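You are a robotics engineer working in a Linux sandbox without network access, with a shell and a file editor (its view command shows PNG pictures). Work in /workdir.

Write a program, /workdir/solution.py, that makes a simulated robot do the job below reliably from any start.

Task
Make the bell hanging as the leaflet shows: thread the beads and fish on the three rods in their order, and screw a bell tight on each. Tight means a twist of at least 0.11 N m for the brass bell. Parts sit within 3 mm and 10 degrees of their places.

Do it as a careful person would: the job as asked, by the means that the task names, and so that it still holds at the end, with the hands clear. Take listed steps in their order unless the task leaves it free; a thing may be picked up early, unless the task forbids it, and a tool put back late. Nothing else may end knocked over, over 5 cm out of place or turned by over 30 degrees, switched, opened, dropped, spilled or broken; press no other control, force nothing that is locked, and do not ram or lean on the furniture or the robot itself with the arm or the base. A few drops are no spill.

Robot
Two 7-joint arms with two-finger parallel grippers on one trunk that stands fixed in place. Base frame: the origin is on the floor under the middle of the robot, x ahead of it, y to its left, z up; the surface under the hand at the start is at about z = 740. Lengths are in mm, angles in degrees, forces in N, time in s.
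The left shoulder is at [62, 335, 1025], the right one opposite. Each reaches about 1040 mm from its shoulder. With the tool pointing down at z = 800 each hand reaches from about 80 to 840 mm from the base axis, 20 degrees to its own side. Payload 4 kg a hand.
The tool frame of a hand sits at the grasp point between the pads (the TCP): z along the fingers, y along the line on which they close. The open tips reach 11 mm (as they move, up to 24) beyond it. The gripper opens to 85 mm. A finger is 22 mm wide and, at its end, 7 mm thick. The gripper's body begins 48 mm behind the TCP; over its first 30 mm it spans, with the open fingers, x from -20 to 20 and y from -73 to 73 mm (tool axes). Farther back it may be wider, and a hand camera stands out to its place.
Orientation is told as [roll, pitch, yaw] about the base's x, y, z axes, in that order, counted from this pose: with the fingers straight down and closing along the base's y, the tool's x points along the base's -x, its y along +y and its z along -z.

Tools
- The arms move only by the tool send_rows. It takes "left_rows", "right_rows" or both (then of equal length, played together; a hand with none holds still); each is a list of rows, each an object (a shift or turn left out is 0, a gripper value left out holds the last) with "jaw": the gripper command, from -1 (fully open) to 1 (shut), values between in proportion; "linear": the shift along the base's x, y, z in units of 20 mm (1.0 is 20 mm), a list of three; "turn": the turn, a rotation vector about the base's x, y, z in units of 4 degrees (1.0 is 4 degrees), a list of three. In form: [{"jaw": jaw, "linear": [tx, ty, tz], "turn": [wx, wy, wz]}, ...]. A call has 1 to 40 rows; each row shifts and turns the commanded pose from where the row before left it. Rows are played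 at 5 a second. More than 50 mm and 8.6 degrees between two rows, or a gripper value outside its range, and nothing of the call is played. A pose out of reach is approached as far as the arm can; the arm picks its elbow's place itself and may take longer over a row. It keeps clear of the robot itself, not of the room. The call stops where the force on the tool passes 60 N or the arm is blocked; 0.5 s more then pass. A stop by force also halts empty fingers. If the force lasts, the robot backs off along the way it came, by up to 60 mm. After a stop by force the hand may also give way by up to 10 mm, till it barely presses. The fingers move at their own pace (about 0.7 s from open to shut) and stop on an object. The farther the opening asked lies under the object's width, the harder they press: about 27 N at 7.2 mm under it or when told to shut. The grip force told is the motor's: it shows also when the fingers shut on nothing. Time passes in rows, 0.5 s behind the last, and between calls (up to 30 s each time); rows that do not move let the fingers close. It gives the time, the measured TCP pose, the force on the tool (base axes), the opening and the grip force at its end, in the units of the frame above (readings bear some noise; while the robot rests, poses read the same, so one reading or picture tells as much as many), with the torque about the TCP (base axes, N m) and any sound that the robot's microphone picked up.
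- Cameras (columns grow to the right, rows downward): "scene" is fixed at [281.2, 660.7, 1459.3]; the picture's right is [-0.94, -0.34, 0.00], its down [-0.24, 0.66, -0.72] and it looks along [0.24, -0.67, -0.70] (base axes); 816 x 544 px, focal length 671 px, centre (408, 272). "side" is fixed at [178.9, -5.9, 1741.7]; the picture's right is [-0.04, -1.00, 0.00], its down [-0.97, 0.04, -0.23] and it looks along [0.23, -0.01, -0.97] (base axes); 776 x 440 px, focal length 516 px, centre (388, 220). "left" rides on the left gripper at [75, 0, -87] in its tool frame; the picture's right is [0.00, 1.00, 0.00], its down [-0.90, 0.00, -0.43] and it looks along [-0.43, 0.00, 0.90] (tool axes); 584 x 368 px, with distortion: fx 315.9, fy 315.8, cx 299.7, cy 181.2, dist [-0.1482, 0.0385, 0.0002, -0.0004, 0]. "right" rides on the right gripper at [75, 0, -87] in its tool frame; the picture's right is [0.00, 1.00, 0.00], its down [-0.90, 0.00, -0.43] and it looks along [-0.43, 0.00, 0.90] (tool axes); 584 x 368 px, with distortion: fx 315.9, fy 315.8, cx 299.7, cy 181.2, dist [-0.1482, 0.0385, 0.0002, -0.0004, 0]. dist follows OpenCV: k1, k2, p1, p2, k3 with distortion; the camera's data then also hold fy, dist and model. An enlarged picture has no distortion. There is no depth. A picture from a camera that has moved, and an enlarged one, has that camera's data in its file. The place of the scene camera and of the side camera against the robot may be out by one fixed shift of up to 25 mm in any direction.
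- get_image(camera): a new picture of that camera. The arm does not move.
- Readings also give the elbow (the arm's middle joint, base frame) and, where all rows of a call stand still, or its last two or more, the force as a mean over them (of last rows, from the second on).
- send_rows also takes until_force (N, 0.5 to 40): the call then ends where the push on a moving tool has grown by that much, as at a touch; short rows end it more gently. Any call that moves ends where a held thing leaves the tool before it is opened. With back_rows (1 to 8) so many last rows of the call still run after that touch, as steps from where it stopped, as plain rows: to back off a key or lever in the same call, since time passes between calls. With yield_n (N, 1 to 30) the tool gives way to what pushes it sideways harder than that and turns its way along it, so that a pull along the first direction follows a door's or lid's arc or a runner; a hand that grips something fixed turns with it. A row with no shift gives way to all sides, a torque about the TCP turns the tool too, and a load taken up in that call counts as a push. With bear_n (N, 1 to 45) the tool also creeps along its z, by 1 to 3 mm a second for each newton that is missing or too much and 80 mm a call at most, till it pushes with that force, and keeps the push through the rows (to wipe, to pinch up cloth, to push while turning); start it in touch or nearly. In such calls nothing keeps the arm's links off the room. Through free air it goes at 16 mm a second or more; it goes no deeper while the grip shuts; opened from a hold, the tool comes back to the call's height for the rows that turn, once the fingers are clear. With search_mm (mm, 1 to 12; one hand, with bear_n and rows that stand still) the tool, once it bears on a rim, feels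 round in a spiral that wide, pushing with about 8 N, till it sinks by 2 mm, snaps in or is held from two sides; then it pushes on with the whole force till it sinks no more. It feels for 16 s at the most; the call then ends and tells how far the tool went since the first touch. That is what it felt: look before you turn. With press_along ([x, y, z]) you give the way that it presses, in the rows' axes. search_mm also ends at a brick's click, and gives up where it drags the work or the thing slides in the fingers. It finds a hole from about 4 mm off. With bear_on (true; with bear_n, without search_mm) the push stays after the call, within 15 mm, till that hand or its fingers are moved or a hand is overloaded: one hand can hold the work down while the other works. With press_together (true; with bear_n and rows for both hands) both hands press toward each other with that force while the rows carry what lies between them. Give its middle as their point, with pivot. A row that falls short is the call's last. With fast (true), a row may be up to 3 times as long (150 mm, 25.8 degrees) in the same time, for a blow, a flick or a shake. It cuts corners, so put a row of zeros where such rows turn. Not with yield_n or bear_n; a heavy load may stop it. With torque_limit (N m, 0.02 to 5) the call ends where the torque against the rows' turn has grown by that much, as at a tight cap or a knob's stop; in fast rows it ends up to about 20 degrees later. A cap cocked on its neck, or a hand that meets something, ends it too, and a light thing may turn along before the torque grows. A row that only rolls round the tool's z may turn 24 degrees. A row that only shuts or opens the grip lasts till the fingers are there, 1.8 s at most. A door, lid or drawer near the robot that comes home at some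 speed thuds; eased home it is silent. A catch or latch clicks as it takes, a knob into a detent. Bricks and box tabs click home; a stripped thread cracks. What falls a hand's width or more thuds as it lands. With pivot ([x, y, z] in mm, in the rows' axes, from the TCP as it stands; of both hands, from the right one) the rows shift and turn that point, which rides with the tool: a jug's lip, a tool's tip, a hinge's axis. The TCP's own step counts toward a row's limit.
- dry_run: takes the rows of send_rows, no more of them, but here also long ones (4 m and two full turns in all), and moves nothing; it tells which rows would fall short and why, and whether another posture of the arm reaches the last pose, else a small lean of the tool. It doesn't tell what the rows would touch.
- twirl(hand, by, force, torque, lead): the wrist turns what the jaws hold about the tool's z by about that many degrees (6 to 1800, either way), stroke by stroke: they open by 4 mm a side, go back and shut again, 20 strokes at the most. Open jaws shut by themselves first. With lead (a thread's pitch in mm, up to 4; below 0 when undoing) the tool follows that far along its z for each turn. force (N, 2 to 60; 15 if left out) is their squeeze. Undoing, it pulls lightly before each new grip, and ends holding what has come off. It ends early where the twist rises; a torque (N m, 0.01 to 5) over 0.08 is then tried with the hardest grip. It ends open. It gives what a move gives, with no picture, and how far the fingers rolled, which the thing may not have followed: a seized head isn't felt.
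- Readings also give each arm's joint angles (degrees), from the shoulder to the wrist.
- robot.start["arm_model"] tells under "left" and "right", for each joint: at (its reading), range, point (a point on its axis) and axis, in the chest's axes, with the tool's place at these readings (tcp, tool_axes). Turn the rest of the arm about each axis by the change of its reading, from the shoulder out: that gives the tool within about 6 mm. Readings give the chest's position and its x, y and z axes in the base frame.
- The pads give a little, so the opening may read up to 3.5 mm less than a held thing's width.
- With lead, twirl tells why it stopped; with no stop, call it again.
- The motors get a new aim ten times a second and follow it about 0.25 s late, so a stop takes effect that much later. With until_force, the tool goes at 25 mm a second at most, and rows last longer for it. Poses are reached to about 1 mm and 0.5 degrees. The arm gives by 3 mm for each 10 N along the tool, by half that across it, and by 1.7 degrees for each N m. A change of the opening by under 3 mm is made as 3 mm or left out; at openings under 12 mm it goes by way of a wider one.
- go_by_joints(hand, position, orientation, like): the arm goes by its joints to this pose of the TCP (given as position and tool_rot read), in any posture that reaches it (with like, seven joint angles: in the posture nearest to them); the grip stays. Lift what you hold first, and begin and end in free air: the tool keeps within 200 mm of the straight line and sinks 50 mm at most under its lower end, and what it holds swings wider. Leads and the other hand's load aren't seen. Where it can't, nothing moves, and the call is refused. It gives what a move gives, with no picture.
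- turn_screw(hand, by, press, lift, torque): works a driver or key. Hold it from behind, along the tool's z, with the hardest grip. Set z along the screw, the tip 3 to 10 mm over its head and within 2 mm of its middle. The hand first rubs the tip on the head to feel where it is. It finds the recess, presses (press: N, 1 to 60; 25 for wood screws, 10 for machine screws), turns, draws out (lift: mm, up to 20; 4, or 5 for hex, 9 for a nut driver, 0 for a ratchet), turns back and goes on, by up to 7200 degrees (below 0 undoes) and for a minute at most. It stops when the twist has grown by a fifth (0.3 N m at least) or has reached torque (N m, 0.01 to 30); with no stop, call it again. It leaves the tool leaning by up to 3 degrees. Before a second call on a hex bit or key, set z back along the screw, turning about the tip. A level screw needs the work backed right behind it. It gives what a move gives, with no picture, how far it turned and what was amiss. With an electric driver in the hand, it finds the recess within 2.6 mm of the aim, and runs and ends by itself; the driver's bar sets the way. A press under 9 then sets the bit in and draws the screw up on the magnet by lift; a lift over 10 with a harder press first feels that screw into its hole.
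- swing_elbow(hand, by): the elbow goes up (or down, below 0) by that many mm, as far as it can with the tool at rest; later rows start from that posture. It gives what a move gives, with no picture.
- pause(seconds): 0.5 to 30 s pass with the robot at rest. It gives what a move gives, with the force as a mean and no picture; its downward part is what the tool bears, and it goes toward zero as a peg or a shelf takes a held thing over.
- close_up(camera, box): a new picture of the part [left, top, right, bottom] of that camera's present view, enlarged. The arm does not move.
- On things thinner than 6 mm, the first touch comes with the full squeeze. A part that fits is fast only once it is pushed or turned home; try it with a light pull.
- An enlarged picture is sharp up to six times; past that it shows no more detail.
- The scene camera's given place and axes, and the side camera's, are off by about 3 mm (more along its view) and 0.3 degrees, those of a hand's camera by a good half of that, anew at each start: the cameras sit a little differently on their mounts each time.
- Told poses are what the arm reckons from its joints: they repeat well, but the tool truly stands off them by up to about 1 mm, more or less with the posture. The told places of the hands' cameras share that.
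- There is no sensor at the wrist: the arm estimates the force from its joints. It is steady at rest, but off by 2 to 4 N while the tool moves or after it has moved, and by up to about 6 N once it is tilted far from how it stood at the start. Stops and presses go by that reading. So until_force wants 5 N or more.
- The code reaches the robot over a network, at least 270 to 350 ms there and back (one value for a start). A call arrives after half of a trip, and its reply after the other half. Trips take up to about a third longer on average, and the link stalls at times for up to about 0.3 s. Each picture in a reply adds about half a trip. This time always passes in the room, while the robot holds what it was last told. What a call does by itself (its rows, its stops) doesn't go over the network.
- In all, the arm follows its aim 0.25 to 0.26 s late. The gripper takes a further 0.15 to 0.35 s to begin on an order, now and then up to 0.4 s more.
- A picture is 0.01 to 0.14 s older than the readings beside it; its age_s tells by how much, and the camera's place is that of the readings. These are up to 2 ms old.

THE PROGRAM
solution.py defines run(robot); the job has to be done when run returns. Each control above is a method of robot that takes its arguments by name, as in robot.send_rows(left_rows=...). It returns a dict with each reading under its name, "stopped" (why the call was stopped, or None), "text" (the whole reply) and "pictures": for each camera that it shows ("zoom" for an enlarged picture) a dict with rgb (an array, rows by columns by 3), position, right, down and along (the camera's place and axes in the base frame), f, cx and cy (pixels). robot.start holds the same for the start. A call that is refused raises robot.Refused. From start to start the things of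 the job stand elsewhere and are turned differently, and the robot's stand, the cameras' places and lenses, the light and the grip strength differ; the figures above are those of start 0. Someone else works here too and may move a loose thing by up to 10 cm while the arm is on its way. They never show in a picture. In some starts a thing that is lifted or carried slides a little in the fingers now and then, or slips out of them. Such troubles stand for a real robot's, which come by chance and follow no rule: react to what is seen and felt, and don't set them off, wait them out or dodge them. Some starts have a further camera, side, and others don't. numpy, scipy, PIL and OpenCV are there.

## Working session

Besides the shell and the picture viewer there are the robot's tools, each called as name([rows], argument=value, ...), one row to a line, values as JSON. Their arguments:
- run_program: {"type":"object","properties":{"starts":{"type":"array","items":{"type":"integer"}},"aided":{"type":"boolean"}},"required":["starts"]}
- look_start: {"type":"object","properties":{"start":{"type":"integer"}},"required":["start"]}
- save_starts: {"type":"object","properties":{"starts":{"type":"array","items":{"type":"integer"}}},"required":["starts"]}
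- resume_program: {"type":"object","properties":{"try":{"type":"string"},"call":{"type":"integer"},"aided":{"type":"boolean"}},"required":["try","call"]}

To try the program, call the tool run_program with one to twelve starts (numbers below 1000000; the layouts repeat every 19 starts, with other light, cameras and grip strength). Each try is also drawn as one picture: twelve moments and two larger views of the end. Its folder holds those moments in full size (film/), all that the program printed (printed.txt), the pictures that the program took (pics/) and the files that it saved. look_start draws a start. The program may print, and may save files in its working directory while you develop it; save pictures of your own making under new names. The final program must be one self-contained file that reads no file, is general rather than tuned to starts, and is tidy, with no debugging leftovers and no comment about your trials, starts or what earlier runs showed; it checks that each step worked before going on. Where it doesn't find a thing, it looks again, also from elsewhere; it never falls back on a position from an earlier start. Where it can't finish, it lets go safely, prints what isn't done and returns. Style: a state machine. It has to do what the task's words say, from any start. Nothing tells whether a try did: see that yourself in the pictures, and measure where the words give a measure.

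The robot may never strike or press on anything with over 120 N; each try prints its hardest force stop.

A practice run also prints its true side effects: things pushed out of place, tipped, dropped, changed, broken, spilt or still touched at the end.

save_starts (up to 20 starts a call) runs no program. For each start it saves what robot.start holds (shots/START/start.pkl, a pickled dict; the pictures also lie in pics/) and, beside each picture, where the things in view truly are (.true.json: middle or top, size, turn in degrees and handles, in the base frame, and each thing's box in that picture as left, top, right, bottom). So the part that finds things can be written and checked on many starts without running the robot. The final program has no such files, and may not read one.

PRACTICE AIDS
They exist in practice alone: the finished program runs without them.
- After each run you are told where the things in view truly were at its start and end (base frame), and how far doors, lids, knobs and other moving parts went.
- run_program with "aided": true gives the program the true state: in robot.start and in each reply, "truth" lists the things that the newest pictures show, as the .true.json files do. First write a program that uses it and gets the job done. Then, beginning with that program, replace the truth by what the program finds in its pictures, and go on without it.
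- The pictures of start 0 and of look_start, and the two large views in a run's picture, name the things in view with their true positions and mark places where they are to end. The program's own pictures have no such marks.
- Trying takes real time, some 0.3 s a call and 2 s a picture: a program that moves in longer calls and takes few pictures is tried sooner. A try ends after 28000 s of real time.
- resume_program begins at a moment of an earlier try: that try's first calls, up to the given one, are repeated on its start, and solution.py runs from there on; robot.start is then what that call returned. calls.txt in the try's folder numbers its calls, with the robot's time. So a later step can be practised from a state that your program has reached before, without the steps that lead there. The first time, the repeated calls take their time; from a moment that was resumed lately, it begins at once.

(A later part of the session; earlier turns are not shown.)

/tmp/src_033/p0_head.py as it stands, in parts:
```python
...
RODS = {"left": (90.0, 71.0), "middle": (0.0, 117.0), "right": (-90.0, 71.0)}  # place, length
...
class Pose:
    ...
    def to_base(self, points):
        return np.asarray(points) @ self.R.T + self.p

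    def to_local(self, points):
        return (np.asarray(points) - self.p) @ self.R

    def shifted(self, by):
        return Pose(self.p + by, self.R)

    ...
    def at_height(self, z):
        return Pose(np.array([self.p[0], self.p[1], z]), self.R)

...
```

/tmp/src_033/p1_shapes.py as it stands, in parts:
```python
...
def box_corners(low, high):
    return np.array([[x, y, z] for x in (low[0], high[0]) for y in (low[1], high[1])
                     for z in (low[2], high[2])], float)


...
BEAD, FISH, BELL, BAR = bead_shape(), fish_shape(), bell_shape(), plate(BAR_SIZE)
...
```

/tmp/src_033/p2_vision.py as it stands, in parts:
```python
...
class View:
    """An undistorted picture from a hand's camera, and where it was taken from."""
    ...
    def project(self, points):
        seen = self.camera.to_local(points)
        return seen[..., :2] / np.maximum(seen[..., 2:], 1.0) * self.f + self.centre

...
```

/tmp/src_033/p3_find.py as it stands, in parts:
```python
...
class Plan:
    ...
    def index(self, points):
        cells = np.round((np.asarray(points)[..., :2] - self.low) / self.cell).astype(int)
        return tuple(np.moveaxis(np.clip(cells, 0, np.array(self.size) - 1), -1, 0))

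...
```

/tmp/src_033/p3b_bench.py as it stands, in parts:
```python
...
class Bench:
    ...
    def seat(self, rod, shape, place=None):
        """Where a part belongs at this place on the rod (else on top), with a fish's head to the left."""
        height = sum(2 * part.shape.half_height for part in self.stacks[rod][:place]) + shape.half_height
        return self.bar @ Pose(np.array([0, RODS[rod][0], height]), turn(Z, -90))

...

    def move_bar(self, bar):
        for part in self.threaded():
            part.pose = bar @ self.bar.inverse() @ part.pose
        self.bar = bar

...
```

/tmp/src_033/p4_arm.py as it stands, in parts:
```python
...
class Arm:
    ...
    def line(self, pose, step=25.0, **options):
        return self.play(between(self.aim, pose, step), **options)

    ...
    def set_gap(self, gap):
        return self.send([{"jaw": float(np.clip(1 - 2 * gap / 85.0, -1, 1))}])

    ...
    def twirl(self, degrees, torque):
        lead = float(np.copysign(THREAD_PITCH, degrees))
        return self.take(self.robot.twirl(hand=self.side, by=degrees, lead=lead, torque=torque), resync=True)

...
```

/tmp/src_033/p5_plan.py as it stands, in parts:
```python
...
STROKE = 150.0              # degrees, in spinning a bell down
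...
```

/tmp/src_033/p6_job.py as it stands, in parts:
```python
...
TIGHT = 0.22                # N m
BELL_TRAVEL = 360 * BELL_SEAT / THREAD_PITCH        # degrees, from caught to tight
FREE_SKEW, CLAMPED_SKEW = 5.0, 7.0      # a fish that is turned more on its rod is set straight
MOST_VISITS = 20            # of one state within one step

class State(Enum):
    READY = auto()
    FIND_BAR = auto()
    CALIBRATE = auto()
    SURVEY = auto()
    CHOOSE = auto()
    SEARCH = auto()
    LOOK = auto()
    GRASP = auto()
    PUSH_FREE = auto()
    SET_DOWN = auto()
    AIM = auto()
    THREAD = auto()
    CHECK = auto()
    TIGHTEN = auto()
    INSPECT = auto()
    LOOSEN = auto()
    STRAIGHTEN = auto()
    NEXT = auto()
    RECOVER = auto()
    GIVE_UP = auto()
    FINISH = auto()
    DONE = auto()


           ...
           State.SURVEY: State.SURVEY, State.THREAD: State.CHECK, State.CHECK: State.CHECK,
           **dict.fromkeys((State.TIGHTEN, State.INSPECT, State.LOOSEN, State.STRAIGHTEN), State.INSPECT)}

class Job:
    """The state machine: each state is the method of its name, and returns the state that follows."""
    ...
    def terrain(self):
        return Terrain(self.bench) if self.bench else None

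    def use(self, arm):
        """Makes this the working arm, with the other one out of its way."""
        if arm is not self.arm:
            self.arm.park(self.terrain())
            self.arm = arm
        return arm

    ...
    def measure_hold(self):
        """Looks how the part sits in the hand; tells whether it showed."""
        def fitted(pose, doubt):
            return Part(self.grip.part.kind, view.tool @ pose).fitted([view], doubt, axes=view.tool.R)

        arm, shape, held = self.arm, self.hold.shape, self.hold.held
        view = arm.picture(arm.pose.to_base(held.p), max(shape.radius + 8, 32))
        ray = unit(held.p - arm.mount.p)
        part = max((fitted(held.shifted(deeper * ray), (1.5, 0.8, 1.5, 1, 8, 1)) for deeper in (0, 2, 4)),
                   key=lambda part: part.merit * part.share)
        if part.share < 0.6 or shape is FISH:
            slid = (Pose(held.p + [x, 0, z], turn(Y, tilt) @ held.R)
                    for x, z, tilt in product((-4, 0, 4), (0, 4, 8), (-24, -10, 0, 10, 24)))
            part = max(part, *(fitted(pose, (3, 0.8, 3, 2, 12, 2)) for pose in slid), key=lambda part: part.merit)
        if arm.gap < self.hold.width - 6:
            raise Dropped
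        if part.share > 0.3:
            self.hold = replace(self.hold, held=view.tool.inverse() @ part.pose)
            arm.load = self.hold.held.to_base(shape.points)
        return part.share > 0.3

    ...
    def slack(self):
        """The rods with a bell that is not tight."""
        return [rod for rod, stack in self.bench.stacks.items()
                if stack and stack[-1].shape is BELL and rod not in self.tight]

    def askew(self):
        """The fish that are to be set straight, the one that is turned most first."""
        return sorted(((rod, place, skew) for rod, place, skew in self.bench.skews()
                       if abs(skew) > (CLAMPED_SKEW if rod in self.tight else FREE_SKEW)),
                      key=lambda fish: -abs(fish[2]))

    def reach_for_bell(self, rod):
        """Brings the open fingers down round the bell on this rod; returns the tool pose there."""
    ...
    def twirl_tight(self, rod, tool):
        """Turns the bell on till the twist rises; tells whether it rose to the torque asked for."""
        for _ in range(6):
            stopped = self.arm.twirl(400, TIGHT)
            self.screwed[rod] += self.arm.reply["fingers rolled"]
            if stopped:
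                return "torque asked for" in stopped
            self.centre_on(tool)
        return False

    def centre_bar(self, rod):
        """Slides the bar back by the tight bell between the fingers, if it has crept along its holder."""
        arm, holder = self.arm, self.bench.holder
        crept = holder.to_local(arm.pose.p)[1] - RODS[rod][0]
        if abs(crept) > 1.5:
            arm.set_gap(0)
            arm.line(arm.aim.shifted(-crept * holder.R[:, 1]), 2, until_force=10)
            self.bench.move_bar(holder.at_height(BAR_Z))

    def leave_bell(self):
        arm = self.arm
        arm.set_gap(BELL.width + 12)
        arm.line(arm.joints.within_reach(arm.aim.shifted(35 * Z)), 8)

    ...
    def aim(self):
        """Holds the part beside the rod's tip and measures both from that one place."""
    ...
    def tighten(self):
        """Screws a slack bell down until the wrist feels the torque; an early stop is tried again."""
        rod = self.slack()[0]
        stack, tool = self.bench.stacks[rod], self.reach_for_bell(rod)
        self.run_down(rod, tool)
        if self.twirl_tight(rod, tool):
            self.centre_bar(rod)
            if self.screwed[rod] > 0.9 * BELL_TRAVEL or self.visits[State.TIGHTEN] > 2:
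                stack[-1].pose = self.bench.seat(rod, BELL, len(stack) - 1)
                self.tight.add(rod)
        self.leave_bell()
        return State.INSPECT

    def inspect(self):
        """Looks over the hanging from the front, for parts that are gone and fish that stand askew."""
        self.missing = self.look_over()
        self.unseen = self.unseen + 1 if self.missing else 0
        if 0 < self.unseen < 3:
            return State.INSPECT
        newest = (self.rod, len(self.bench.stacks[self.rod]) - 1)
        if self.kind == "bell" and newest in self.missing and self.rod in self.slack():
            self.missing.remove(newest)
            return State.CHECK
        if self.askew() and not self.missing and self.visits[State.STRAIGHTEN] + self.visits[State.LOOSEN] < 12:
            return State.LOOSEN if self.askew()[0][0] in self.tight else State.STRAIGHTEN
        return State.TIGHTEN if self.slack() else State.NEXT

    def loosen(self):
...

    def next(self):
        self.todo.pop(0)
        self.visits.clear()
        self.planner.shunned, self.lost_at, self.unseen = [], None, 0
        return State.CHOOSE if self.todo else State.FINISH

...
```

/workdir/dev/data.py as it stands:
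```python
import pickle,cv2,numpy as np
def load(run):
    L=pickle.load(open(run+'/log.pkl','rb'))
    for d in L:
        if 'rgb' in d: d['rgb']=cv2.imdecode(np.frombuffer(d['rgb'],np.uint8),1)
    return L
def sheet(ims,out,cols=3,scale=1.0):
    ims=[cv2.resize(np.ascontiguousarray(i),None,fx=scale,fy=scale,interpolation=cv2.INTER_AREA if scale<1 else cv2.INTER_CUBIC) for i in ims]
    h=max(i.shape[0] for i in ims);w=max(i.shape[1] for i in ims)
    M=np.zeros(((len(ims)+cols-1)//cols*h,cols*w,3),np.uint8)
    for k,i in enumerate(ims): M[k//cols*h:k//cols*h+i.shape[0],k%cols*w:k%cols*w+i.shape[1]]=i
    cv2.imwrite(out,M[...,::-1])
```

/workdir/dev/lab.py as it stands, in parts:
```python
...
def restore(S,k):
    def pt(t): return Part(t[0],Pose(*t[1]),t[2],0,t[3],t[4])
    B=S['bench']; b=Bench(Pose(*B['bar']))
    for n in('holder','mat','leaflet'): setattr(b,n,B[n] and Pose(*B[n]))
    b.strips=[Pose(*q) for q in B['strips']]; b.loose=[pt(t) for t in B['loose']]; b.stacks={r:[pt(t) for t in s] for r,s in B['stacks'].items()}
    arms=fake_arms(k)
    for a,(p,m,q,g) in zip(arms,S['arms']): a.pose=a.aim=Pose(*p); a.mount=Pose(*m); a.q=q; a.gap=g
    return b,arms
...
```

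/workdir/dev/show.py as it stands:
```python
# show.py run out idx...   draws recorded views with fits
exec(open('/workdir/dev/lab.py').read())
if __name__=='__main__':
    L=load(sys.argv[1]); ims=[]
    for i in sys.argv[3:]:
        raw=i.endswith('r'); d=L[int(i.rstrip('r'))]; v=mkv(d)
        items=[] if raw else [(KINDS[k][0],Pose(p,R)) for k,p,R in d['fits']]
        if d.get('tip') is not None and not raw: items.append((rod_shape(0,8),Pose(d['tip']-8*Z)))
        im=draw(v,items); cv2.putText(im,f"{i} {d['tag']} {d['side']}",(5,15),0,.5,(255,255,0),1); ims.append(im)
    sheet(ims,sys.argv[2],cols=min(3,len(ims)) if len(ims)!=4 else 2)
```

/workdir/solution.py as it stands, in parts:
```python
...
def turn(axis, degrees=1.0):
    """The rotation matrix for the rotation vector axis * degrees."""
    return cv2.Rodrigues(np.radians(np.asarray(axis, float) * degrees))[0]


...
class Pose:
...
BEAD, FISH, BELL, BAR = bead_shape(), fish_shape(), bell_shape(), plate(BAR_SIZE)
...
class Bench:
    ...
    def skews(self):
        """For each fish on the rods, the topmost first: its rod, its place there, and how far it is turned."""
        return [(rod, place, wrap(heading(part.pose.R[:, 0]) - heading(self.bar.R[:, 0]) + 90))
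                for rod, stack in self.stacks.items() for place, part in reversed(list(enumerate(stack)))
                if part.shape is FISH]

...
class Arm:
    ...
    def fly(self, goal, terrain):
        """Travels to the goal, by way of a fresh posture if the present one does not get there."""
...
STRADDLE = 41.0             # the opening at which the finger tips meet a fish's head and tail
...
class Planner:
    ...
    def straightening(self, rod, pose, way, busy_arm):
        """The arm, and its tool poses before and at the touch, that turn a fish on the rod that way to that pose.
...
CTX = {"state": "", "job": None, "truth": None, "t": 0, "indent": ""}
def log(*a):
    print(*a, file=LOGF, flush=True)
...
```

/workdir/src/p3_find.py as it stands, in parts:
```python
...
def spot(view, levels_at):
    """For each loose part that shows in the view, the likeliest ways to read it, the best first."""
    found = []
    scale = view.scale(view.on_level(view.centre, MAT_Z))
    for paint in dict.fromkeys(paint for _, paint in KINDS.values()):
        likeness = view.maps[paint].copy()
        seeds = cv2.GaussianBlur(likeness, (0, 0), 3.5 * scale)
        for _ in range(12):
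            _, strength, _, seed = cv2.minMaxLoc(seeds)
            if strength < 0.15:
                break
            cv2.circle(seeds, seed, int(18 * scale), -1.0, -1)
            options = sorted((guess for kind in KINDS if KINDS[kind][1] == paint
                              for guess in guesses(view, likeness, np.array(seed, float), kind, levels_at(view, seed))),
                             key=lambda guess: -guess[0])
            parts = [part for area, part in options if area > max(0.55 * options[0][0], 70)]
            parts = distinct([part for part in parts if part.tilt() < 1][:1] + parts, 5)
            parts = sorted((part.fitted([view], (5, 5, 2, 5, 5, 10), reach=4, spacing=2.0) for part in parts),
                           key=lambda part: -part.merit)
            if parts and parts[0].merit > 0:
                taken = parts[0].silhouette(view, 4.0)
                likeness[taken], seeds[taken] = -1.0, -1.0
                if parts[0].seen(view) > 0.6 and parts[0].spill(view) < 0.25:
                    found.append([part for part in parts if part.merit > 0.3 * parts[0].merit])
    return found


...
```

```bash
cd /workdir; cat dev/ed.py; cat > /tmp/e.py <<'P'
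import sys; sys.path.insert(0,'/workdir/dev')
from ed import *
f='p6_job'
P
sed -n 1,20p dev/ed.py >/dev/null; python - <<'P'
import re
p='/workdir/src/p6_job.py'; s=open(p).read()
def sub(a,b):
    global s
    assert s.count(a)==1,(s.count(a),a); s=s.replace(a,b)
sub('''        arm, shape, held = self.arm, self.hold.shape, self.hold.held
''','''        def worth(part):
            return part.merit * part.share ** 2

        arm, shape, held = self.arm, self.hold.shape, self.hold.held
''')
sub('''        part = max((fitted(held.shifted(deeper * ray), (1.5, 0.8, 1.5, 1, 8, 1)) for deeper in (0, 2, 4)),
                   key=lambda part: part.merit * part.share)
''','''        part = max((fitted(held.shifted(deeper * ray), (1.5, 0.8, 1.5, 1, 8, 1)) for deeper in (0, 2, 4)), key=worth)
''')
sub('''for pose in slid), key=lambda part: part.merit)''','''for pose in slid), key=worth)''')
sub('''        for _ in range(6):
            stopped = self.arm.twirl(400, TIGHT)''','''        for _ in range(12):
            stopped = self.arm.twirl(STROKE, TIGHT)''')
i=s.index('    def centre_bar('); j=s.index('    def leave_bell(')
s=s[:i]+s[j:]
sub('''        if self.twirl_tight(rod, tool):
            self.centre_bar(rod)
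            if self.screwed[rod] > 0.9 * BELL_TRAVEL or self.visits[State.TIGHTEN] > 2:
                stack[-1].pose = self.bench.seat(rod, BELL, len(stack) - 1)
                self.tight.add(rod)
''','''        if self.twirl_tight(rod, tool) and (self.screwed[rod] > 0.9 * BELL_TRAVEL or self.visits[State.TIGHTEN] > 2):
            stack[-1].pose = self.bench.seat(rod, BELL, len(stack) - 1)
            self.tight.add(rod)
''')
sub('''        return State.TIGHTEN if self.slack() else State.NEXT
''','''        if self.slack():
            return State.TIGHTEN
        crept = self.tight and abs(self.bench.creep()) > MOST_CREEP
        return State.CENTRE if crept and self.visits[State.CENTRE] < 2 else State.NEXT
''')
sub('''    def next(self):
''','''    def centre(self):
        """Slides the bar back along its holder, by a tight bell."""
        self.reach_for_bell(min(self.tight, key=RODS.get))
        arm, bench = self.arm, self.bench
        back = -bench.creep() * bench.holder.R[:, 1]
        arm.set_gap(0)
        arm.line(arm.aim.shifted(back), 2, until_force=10)
        bench.move_bar(bench.bar.shifted(back))
        self.leave_bell()
        return State.INSPECT

    def next(self):
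''')
sub('''    STRAIGHTEN = auto()
''','''    STRAIGHTEN = auto()
    CENTRE = auto()
''')
sub('''           **dict.fromkeys((State.TIGHTEN, State.INSPECT, State.LOOSEN, State.STRAIGHTEN), State.INSPECT)}''',
'''           **dict.fromkeys((State.TIGHTEN, State.INSPECT, State.LOOSEN, State.STRAIGHTEN, State.CENTRE), State.INSPECT)}''')
sub('''MOST_VISITS = 20 ''','''MOST_CREEP = 2.0            # of the bar along its holder
MOST_VISITS = 20 ''')
sub('''for parts that are gone and fish that stand askew."""''','''for parts that are gone, fish askew and a bar that has crept."""''')
open(p,'w').write(s)
p='/workdir/src/p3b_bench.py'; s=open(p).read()
sub('''    def move_bar(self, bar):
''','''    def creep(self):
        """How far the bar has slid along its holder."""
        return self.holder.to_local(self.bar.p)[1]

    def move_bar(self, bar):
''')
open(p,'w').write(s)
P
awk 'length>120{print FILENAME": "FNR}' src/*.py; grep -n "RODS.get" src/*
```

```text
def sub(f,*pairs):
    f='/workdir/'+f; s=open(f).read()
    for a,b in zip(pairs[::2],pairs[1::2]):
        assert s.count(a)==1,(f,s.count(a),a)
        s=s.replace(a,b)
    open(f,'w').write(s)
def cut(f,start,end,new):
    f='/workdir/'+f; s=open(f).read(); i=s.index(start); j=s.index(end,i) if end else len(s)
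    open(f,'w').write(s[:i]+new+s[j:])
src/p6_job.py:553:        self.reach_for_bell(min(self.tight, key=RODS.get))
```

```bash
cd /workdir; python - <<'P'
import sys; sys.path.insert(0,'dev')
from ed import *
sub('src/p6_job.py','min(self.tight, key=RODS.get)','"right" if "right" in self.tight else "left"')
P
cat > dev/hook_skew.py <<'P'

# ---- test hook: turns fish on their rods, slides the bar
def truth_now(tag):
    r = CTX["job"].arm.reply
    T = [(t["name"][:3], int(t["yaw"] + 90), t["tilt"] % 180) + (tuple(t["centre"][:2]) if "bar" in t["name"] else ()) for t in r.get("truth", []) if t["name"].split()[-1] in ("fish", "bar") and t["centre"][2] > 790]
    log("    TRUTH", tag, T)
def knock(s, rod, place, ds):
    CTX["state"] = "hook"
    try:
      for d in ds:
        pose = s.bench.seat(rod, FISH, place) @ Pose(0 * Z, turn(Z, d))
        arm, before, touching = s.planner.straightening(rod, pose, np.sign(d), s.arm)
        s.use(arm).set_gap(STRADDLE); arm.fly(before, s.terrain())
        st = arm.line(touching, 2, until_force=6); log("    hook", rod, place, d, arm.side, bool(st))
        arm.line(before, 8); truth_now("hook"); s.bench.stacks[rod][place].pose = pose
    except Blocked as e: log("    hook failed", e)
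_check = Job.check
def _check2(s):
    r = _check(s); step = 14 - len(s.todo); sg = 1 if int(s.bench.bar.p[0] / 50 + s.bench.bar.p[1] / 50 + .5) % 2 else -1
    if r is State.SEARCH or CTX.get(("done", step)): return r
    CTX["done", step] = True
    if step == 4: knock(s, "middle", 1, [18 * sg]); return State.INSPECT
    if step == 5: knock(s, "right", 1, [-20 * sg, -35 * sg]); return State.INSPECT
    if step == 9: knock(s, "middle", 3, [-15 * sg]); return State.INSPECT
    if step == 11: knock(s, "left", 1, [-17 * sg])
    if step == 13: knock(s, "middle", 3 if sg > 0 else 1, [17])
    return r
Job.check = _check2
_st = Job.straighten
def _st2(s):
    log("    askew", s.askew()); r = _st(s); truth_now("straightened"); return r
Job.straighten = _st2
_next = Job.next
def _next2(s):
    if len(s.todo) == 2 and not CTX.get("slid"):
        CTX["slid"] = True; CTX["state"] = "hook"
        s.reach_for_bell("left"); s.arm.set_gap(0); s.arm.line(s.arm.aim.shifted(6 * s.bench.holder.R[:, 1]), 2, until_force=10); s.leave_bell()
        log("    hook slid"); return State.INSPECT
    return _next(s)
Job.next = _next2
_ce = Job.centre
def _ce2(s):
    log("    creep", s.bench.creep()); return _ce(s)
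Job.centre = _ce2
_in = Job.inspect
def _in2(s):
    r = _in(s); truth_now("inspect"); log("    skews", [round(k[2]) for k in s.bench.skews()], "creep %.1f" % s.bench.creep()); return r
Job.inspect = _in2
P
sed -n '/def centre(self)/,/return State/p' src/p6_job.py; dev/build.sh dev; cat dev/hook_skew.py >> solution.py; python -c "import solution"
```

```text
    def centre(self):
        """Slides the bar back along its holder, by a tight bell."""
        self.reach_for_bell("right" if "right" in self.tight else "left")
        arm, bench = self.arm, self.bench
        back = -bench.creep() * bench.holder.R[:, 1]
        arm.set_gap(0)
        arm.line(arm.aim.shifted(back), 2, until_force=10)
        bench.move_bar(bench.bar.shifted(back))
        self.leave_bell()
        return State.INSPECT
['src/p0_head.py', 'src/p1_shapes.py', 'src/p2_vision.py', 'src/p3_find.py', 'src/p3b_bench.py', 'src/p4_arm.py', 'src/p5_plan.py', 'src/p6_job.py'] 2314 lines
```

run_program(starts=[313,314,343,316], aided=true)

```text
start 313: the program ran to its end; ended at 1918 s after 1022 calls; force stops 0; side effects: none; picture: runs/034_start313/film.png
truly, at the start (base frame, mm): red barrel bead middle [324.0, -110.0, 756.0], turned 27.0 degrees; green fish middle [493.0, 211.0, 772.0], turned 147.0 degrees; yellow barrel bead middle [526.0, 106.0, 756.0], turned 129.0 degrees; yellow barrel bead middle [318.0, -191.0, 756.0], turned -166.0 degrees; orange fish middle [252.0, 16.0, 762.0], turned 106.0 degrees; white barrel bead middle [435.0, -190.0, 756.0], turned -90.0 degrees; blue fish middle [553.0, -9.0, 762.0], turned 50.0 degrees; red barrel bead middle [353.0, 157.0, 756.0], turned -88.0 degrees; red barrel bead middle [559.0, -105.0, 756.0], turned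 75.0 degrees; green fish middle [282.0, 111.0, 762.0], turned 130.0 degrees; yellow barrel bead middle [531.0, 296.0, 756.0], turned -11.0 degrees; brass bell middle [380.0, -115.0, 768.0], turned -111.0 degrees; brass bell middle [405.0, -307.0, 778.0], turned -105.0 degrees; brass bell middle [295.0, -328.0, 768.0], turned 164.0 degrees; hanging bar middle [450.0, 10.0, 825.0], turned -90.0 degrees; bell peg strip middle [415.0, -280.0, 757.0], turned -90.0 degrees
truly, at the end (base frame, mm): red barrel bead middle [451.0, 11.0, 877.0], turned 40.0 degrees; green fish middle [450.0, 96.0, 808.0], turned -89.0 degrees; yellow barrel bead middle [450.0, 12.0, 785.0], turned 139.0 degrees; yellow barrel bead middle [451.0, -79.0, 831.0], turned -176.0 degrees; orange fish middle [450.0, 5.0, 808.0], turned -89.0 degrees; white barrel bead middle [450.0, 12.0, 831.0], turned -88.0 degrees; blue fish middle [450.0, 6.0, 854.0], turned -91.0 degrees; red barrel bead middle [449.0, 101.0, 785.0], turned -94.0 degrees; red barrel bead middle [450.0, -78.0, 785.0], turned 81.0 degrees; green fish middle [451.0, -84.0, 808.0], turned -90.0 degrees; yellow barrel bead middle [450.0, 102.0, 831.0], turned -17.0 degrees; brass bell middle [450.0, 101.0, 860.0], turned -136.0 degrees; brass bell middle [450.0, -79.0, 860.0], turned -109.0 degrees; brass bell middle [450.0, 11.0, 906.0], turned 135.0 degrees; bell peg strip middle [415.0, -280.0, 757.0], turned -90.0 degrees; fish peg strip middle [415.0, 210.0, 763.0], turned -90.0 degrees
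t=1917 4:inspect>straighten 5:inspect>straighten 6:grasp>look 6:look>choose 9:inspect>straighten 11:inspect>loosen 11:inspect>straighten 11:inspect>tighten 11:inspect>centre 12:inspect>centre 13:inspect>loosen 13:inspect>straighten 13:inspect>straighten 13:inspect>tighten
skews [0, -2, 0, 0]

start 314: the program ran to its end; ended at 1912 s after 1004 calls; force stops 0; side effects: none; picture: runs/034_start314/film.png
truly, at the start (base frame, mm): red barrel bead middle [485.0, 27.0, 756.0], turned 96.0 degrees; green fish middle [370.0, 444.0, 762.0], turned 86.0 degrees; yellow barrel bead middle [381.0, 182.0, 756.0], turned 78.0 degrees; yellow barrel bead middle [529.0, -45.0, 756.0], turned -145.0 degrees; orange fish middle [313.0, 117.0, 747.0], turned 146.0 degrees; white barrel bead middle [476.0, -15.0, 756.0], turned 86.0 degrees; blue fish middle [366.0, 354.0, 765.0], turned 42.0 degrees; red barrel bead middle [434.0, 212.0, 756.0], turned 93.0 degrees; red barrel bead middle [403.0, -192.0, 748.0], turned 112.0 degrees; green fish middle [478.0, 288.0, 762.0], turned 42.0 degrees; yellow barrel bead middle [350.0, 256.0, 756.0], turned 0.0 degrees; brass bell middle [428.0, 27.0, 768.0], turned 153.0 degrees; brass bell middle [515.0, -130.0, 778.0], turned -90.0 degrees; brass bell middle [562.0, -79.0, 764.0], turned 20.0 degrees; hanging bar middle [550.0, 160.0, 825.0], turned -90.0 degrees; fish peg strip middle [515.0, 360.0, 763.0], turned -90.0 degrees
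truly, at the end (base frame, mm): red barrel bead middle [550.0, 72.0, 785.0], turned 89.0 degrees; green fish middle [551.0, 66.0, 808.0], turned -87.0 degrees; yellow barrel bead middle [551.0, 161.0, 785.0], turned 53.0 degrees; yellow barrel bead middle [551.0, 71.0, 831.0], turned -133.0 degrees; orange fish middle [550.0, 156.0, 808.0], turned -94.0 degrees; white barrel bead middle [551.0, 161.0, 831.0], turned 76.0 degrees; blue fish middle [551.0, 156.0, 854.0], turned -87.0 degrees; red barrel bead middle [550.0, 251.0, 785.0], turned 112.0 degrees; red barrel bead middle [550.0, 162.0, 877.0], turned 106.0 degrees; green fish middle [550.0, 246.0, 808.0], turned -84.0 degrees; yellow barrel bead middle [550.0, 251.0, 831.0], turned 14.0 degrees; brass bell middle [550.0, 252.0, 860.0], turned 127.0 degrees; brass bell middle [550.0, 72.0, 860.0], turned -82.0 degrees; brass bell middle [550.0, 162.0, 906.0], turned -54.0 degrees; fish peg strip middle [515.0, 360.0, 763.0], turned -90.0 degrees
t=1912 4:aim>set_down 4:inspect>straighten 5:inspect>straighten 9:inspect>straighten 12:inspect>centre 13:aim>set_down 13:inspect>loosen 13:inspect>straighten 13:inspect>straighten 13:inspect>straighten 13:inspect>tighten
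skews [5, 2, -4, 3]

start 343: the program ran to its end; ended at 2087 s after 985 calls; force stops 0; side effects: none; picture: runs/034_start343/film.png
truly, at the start (base frame, mm): red barrel bead middle [570.0, -195.0, 756.0], turned -90.0 degrees; green fish middle [586.0, -79.0, 762.0], turned -150.0 degrees; yellow barrel bead middle [625.0, 72.0, 756.0], turned -69.0 degrees; yellow barrel bead middle [630.0, -205.0, 756.0], turned -90.0 degrees; orange fish middle [690.0, 222.0, 772.0], turned -13.0 degrees; white barrel bead middle [573.0, -157.0, 756.0], turned -26.0 degrees; blue fish middle [563.0, 77.0, 762.0], turned 118.0 degrees; red barrel bead middle [565.0, 137.0, 756.0], turned 31.0 degrees; red barrel bead middle [524.0, -74.0, 756.0], turned 141.0 degrees; green fish middle [503.0, 199.0, 762.0], turned 114.0 degrees; yellow barrel bead middle [682.0, 361.0, 751.0], turned 150.0 degrees; brass bell middle [672.0, -167.0, 768.0], turned 85.0 degrees; brass bell middle [554.0, -239.0, 768.0], turned -177.0 degrees; brass bell middle [829.0, -12.0, 768.0], turned -83.0 degrees; bell peg strip middle [665.0, -280.0, 757.0], turned -90.0 degrees; fish peg strip middle [665.0, 210.0, 763.0], turned -90.0 degrees
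truly, at the end (base frame, mm): red barrel bead middle [702.0, -80.0, 785.0], turned -87.0 degrees; green fish middle [701.0, 95.0, 808.0], turned -88.0 degrees; yellow barrel bead middle [701.0, 10.0, 785.0], turned -49.0 degrees; yellow barrel bead middle [702.0, -80.0, 831.0], turned -148.0 degrees; orange fish middle [701.0, 5.0, 808.0], turned -89.0 degrees; white barrel bead middle [700.0, 10.0, 831.0], turned -108.0 degrees; blue fish middle [700.0, 5.0, 854.0], turned -94.0 degrees; red barrel bead middle [701.0, 10.0, 877.0], turned 121.0 degrees; red barrel bead middle [701.0, 101.0, 785.0], turned 171.0 degrees; green fish middle [702.0, -85.0, 808.0], turned -86.0 degrees; yellow barrel bead middle [701.0, 100.0, 831.0], turned 154.0 degrees; brass bell middle [701.0, -80.0, 860.0], turned 73.0 degrees; brass bell middle [701.0, 10.0, 906.0], turned 70.0 degrees; brass bell middle [700.0, 100.0, 860.0], turned -128.0 degrees
t=2087 4:inspect>straighten 5:inspect>straighten 6:look>choose 8:choose>search 8:search>choose 9:inspect>straighten 9:inspect>straighten 9:inspect>straighten 11:aim>set_down 11:inspect>loosen 11:inspect>straighten 11:inspect>tighten 12:inspect>centre
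skews [1, -5, 0, 5]

start 316: the program ran to its end; ended at 1496 s after 783 calls; force stops 0; side effects: none; picture: runs/034_start316/film.png
truly, at the start (base frame, mm): red barrel bead middle [320.0, -195.0, 756.0], turned -90.0 degrees; green fish middle [229.0, -87.0, 751.0], turned -27.0 degrees; yellow barrel bead middle [575.0, 242.0, 756.0], turned 92.0 degrees; yellow barrel bead middle [333.0, -127.0, 756.0], turned -7.0 degrees; orange fish middle [345.0, 330.0, 762.0], turned 2.0 degrees; white barrel bead middle [423.0, -159.0, 756.0], turned -147.0 degrees; blue fish middle [353.0, -86.0, 762.0], turned -176.0 degrees; red barrel bead middle [253.0, 28.0, 756.0], turned -75.0 degrees; red barrel bead middle [311.0, -29.0, 756.0], turned -21.0 degrees; green fish middle [518.0, -84.0, 762.0], turned -84.0 degrees; yellow barrel bead middle [564.0, -17.0, 756.0], turned 30.0 degrees; brass bell middle [307.0, -298.0, 768.0], turned 41.0 degrees; brass bell middle [369.0, -178.0, 768.0], turned 75.0 degrees; brass bell middle [549.0, -282.0, 768.0], turned -19.0 degrees; hanging bar middle [450.0, 10.0, 825.0], turned -90.0 degrees; bell hanging leaflet middle [744.0, 71.0, 873.0], turned -80.0 degrees
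truly, at the end (base frame, mm): red barrel bead middle [450.0, -83.0, 785.0], turned -80.0 degrees; green fish middle [451.0, -88.0, 808.0], turned -89.0 degrees; yellow barrel bead middle [450.0, 97.0, 831.0], turned 108.0 degrees; yellow barrel bead middle [414.0, -86.0, 758.0], turned -121.0 degrees; orange fish middle [451.0, 1.0, 808.0], turned -86.0 degrees; white barrel bead middle [451.0, 7.0, 831.0], turned -166.0 degrees; blue fish middle [325.0, 0.0, 762.0], turned 180.0 degrees; red barrel bead middle [253.0, 28.0, 756.0], turned -75.0 degrees; red barrel bead middle [450.0, 97.0, 785.0], turned -14.0 degrees; green fish middle [451.0, 91.0, 808.0], turned -87.0 degrees; yellow barrel bead middle [450.0, 7.0, 785.0], turned 37.0 degrees; brass bell middle [307.0, -298.0, 768.0], turned 41.0 degrees; brass bell middle [369.0, -178.0, 768.0], turned 75.0 degrees; brass bell middle [549.0, -282.0, 768.0], turned -19.0 degrees; bell peg strip middle [415.0, -280.0, 757.0], turned -90.0 degrees; fish peg strip middle [415.0, 210.0, 763.0], turned -90.0 degrees
Not done: the yellow bead on the right rod.
Not done: the blue fish on the middle rod.
Not done: the red bead on the middle rod.
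Not done: the bell on the left rod.
Not done: the bell on the right rod.
Not done: the bell on the middle rod.
t=1495 4:inspect>straighten 5:aim>set_down 5:aim!Dropped 5:search>choose 5:inspect>straighten 5:inspect>straighten 8:aim!Dropped 8:search>choose 8:grasp>set_down 8:choose>push_free 8:push_free>search 8:search>choose 8:choose>push_free 8:push_free>search 8:search>choose 8:choose>push_free 8:push_free>search
skews [3, 3, 1]
```

```bash
cd /workdir; grep -n "('yellow bead', 'right')" runs/034_start316/log.txt | head -3; awk '/yellow bead., .right/{f=1} f' runs/034_start316/log.txt | cut -c1-250 | head -90
```

```text
208:CHOOSE #467 t=839 ('yellow bead', 'right')
217:SEARCH #485 t=867 ('yellow bead', 'right')
220:CHOOSE #502 t=894 ('yellow bead', 'right')
CHOOSE #467 t=839 ('yellow bead', 'right')
    yellow bead [ 333.1 -126.5  758.7] tilt 4 yaw -0 sh 0.65  -> left right cost 0.7 lean 4 yaw 45 slant 0 w 21+11 cpu 0.4
LOOK #467 t=839 
    yellow bead [ 333.1 -127.   757.7] tilt 1 yaw 0 sh 0.78 | true d=[0.1 0.  1.7] yaw -7.0 tilt 0 -> left right cost 0.6 lean 1 yaw 45 slant 0 w 21+11 cpu 3.7
GRASP #475 t=849 
    fit v108 yellow bead [ 332.5 -127.2  757.7] tilt 0 yaw 0 sh 0.79 moved [-0.6 -0.2 -0. ] | true d=[-0.5 -0.2  1.7] yaw -7.0 tilt 0
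AIM #483 t=864 
    stop send_rows #485 stopped in row 6 (left hand): the held thing left the tool; the commanded pose is now the measured one [391.8 -96.8 885.5]   [-0.4 -0.4  0.7] {} 
    EXC Dropped 
SEARCH #485 t=867 ('yellow bead', 'right')
    loose 6 
    !! search -> CHOOSE
CHOOSE #502 t=894 ('yellow bead', 'right')
    blue fish [352.6 -85.8 763.1] tilt 2 yaw -176 sh 0.64  -> right None cost 9.3 lean 2 yaw 4 slant 0 w 14+11 cpu 4.6
LOOK #502 t=894 
    blue fish [352.6 -86.3 762.8] tilt 0 yaw -176 sh 0.72 | true d=[-0.4 -0.3  0.8] yaw -176.0 tilt 0 -> right None cost 9.0 lean 0 yaw 4 slant 0 w 14+11 cpu 2.3
GRASP #510 t=910 
    fit v118 blue fish [352.8 -86.4 763. ] tilt 1 yaw -176 sh 0.84 moved [ 0.2 -0.1  0.4] | true d=[-0.2 -0.4  1. ] yaw -176.0 tilt 0
    !! grasp -> SET_DOWN
SET_DOWN #518 t=923 
    hold v119 gap 14.0 held [-2.   0.1 23. ] d [-0.   0.1  0.1] dturn [ 0.1 -1.1 -0. ] slant 1 sh 0.81 | true d=[-0.4 -0.1  0.5] yaw -176.0 tilt 0
CHOOSE #524 t=934 ('yellow bead', 'right')
    !! choose -> PUSH_FREE
PUSH_FREE #524 t=934 
    !! push_free -> SEARCH
SEARCH #524 t=934 ('yellow bead', 'right')
    loose 6 
    !! search -> CHOOSE
CHOOSE #538 t=960 ('yellow bead', 'right')
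    !! choose -> PUSH_FREE
PUSH_FREE #538 t=960 
    !! push_free -> SEARCH
SEARCH #538 t=960 ('yellow bead', 'right')
    loose 6 
    !! search -> CHOOSE
CHOOSE #552 t=986 ('yellow bead', 'right')
    !! choose -> PUSH_FREE
PUSH_FREE #552 t=986 
    !! push_free -> SEARCH
SEARCH #552 t=986 ('yellow bead', 'right')
    loose 6 
    !! search -> CHOOSE
CHOOSE #567 t=1019 ('yellow bead', 'right')
    !! choose -> PUSH_FREE
PUSH_FREE #567 t=1019 
    !! push_free -> SEARCH
SEARCH #567 t=1019 ('yellow bead', 'right')
    loose 6 
    !! search -> CHOOSE
CHOOSE #581 t=1051 ('yellow bead', 'right')
    !! choose -> PUSH_FREE
PUSH_FREE #581 t=1051 
    !! push_free -> SEARCH
SEARCH #581 t=1051 ('yellow bead', 'right')
    loose 6 
    !! search -> CHOOSE
CHOOSE #596 t=1085 ('yellow bead', 'right')
    !! choose -> PUSH_FREE
PUSH_FREE #596 t=1085 
    !! push_free -> SEARCH
SEARCH #596 t=1085 ('yellow bead', 'right')
    loose 6 
    !! search -> CHOOSE
CHOOSE #610 t=1120 ('yellow bead', 'right')
    !! choose -> PUSH_FREE
PUSH_FREE #610 t=1120 
    !! push_free -> SEARCH
SEARCH #610 t=1120 ('yellow bead', 'right')
    loose 6 
    !! search -> CHOOSE
CHOOSE #624 t=1152 ('yellow bead', 'right')
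    !! choose -> PUSH_FREE
PUSH_FREE #624 t=1152 
    !! push_free -> SEARCH
SEARCH #624 t=1152 ('yellow bead', 'right')
    loose 6 
    !! search -> CHOOSE
CHOOSE #639 t=1178 ('yellow bead', 'right')
    !! choose -> PUSH_FREE
PUSH_FREE #639 t=1178 
    !! push_free -> SEARCH
SEARCH #639 t=1178 ('yellow bead', 'right')
    loose 6 
    !! search -> CHOOSE
CHOOSE #653 t=1206 ('yellow bead', 'right')
    !! choose -> PUSH_FREE
PUSH_FREE #653 t=1206 
    !! push_free -> SEARCH
SEARCH #653 t=1206 ('yellow bead', 'right')
    loose 6 
```

View /workdir/runs/034_start316/film.png

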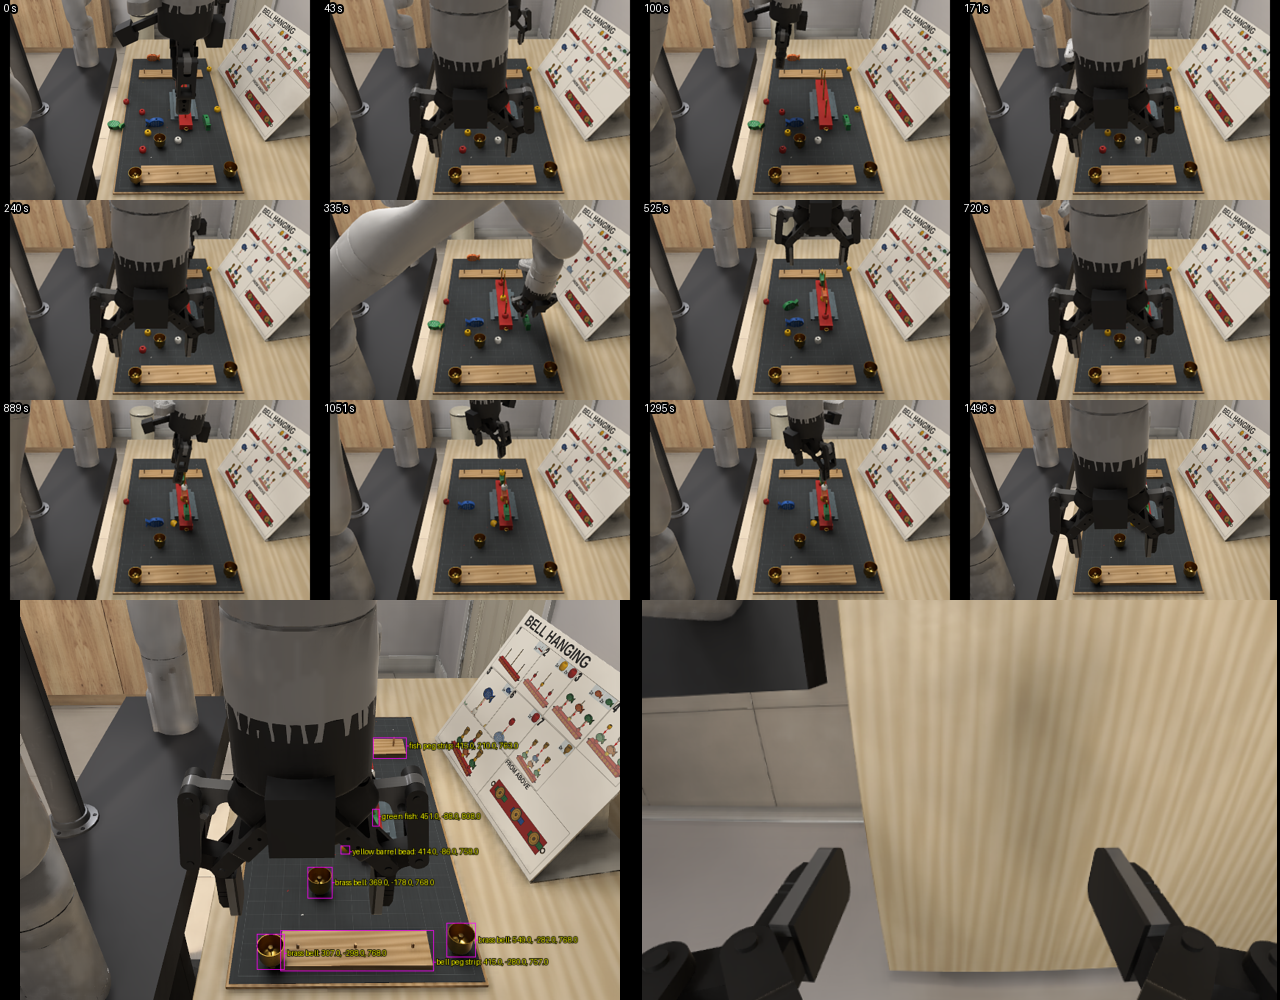

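```bash
cd /workdir; python dev/show.py runs/034_start316 view/a.png 109r 110r 111r 112r 120r 121r; python - <<'P'
exec(open('/workdir/dev/lab.py').read())
S=[s for s in pickle.load(open('runs/034_start316/snaps.pkl','rb')) if s['n']==524][-1]
b,arms=restore(S,316)
for p in b.loose: print(p.kind,p.pose.p,p.pose.R[:,2],p.share)
print(b.bar.p,b.holder.p)
P
```

```text
bell [ 306.72 -298.2   768.76] [0.03 0.   1.  ] 0.5460997800308688
red bead [252.37  30.03 755.24] [-0.02 -0.01  1.  ] 0.7615623642217256
bell [ 369.65 -177.88  768.84] [-0.01 -0.    1.  ] 0.5688192279405252
bell [ 550.62 -282.89  766.04] [0.03 0.   1.  ] 0.5764110122048496
yellow bead [414.18 -85.42 758.31] [-0.83  0.56  0.08] 0.7823770576511349
blue fish [330.16  -0.17 763.  ] [0. 0. 1.] 0.0
[449.93   6.86 777.  ] [449.47  10.37 769.  ]
```

View /workdir/view/a.png

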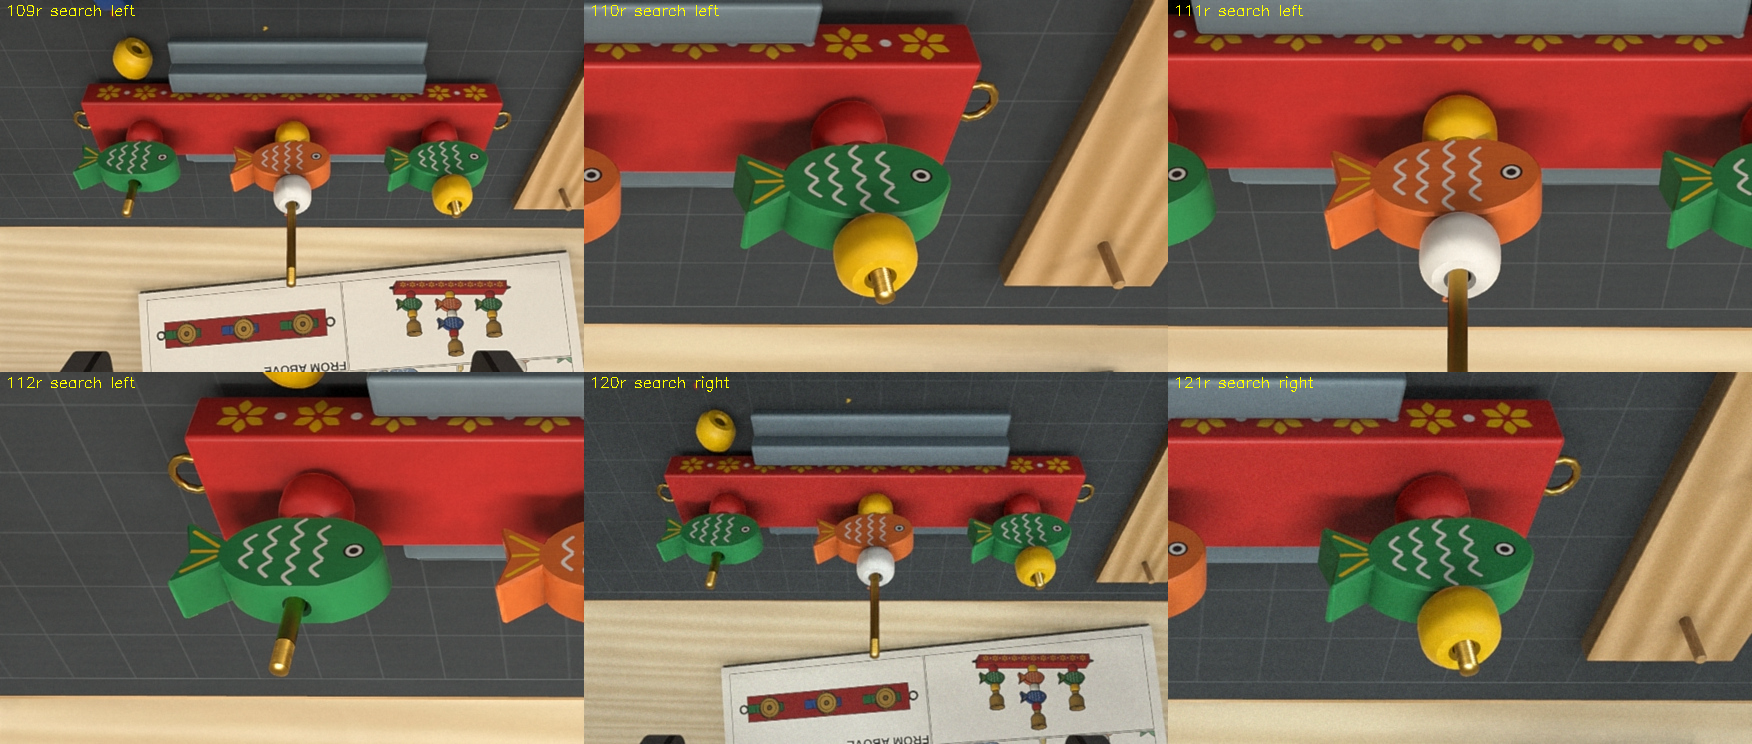

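```bash
cd /workdir; cat > /tmp/t63.py <<'P'
exec(open('/workdir/dev/lab.py').read())
L=load('/workdir/runs/034_start316')
S=[s for s in pickle.load(open('runs/034_start316/snaps.pkl','rb')) if s['n']==524][-1]
b,arms=restore(S,316)
mounts={'left':arms[0].mount,'right':arms[1].mount}
idx=[i for i,d in enumerate(L) if d['tag']=='calibrate']+[109,120]
V=[View(L[i],Pose(L[i]['tool_p'],L[i]['tool_R']),L[i]['gap'],mounts[L[i]['side']]) for i in idx]
H=b.holder.at_height(748)
def boxlines(view,im,lo,hi,col,k):
    c=H.to_base(box_corners(lo,hi)); uv=(view.project(c)+.5)*k-.5
    for a in range(8):
        for m in (1,2,4):
            if not a&m and (m==1 or a&1): cv2.line(im,tuple(np.round(uv[a]).astype(int).tolist()),tuple(np.round(uv[a|m]).astype(int).tolist()),col,1)
h1,w,h2=map(float,sys.argv[1:4]); ims=[]
for n in (1,3,4,10):
    v=V[n]; k=3; im=cv2.resize((v.rgb**.7*255).astype('u1'),None,fx=k,fy=k,interpolation=cv2.INTER_CUBIC)
    boxlines(v,im,(-45,-75,0),(45,75,h1),(0,255,255),k); boxlines(v,im,(-w,-75,h1),(w,75,h2),(255,255,0),k)
    u=((v.project(H.to_base([-15,-45,10]))+.5)*k).astype(int); x0=max(0,u[0]-400); y0=max(0,u[1]-280)
    ims.append(im[y0:y0+560,x0:x0+800])
sheet(ims,'view/a.png',cols=2)
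P
python /tmp/t63.py 9 32 21
```

```text
(no output)
```

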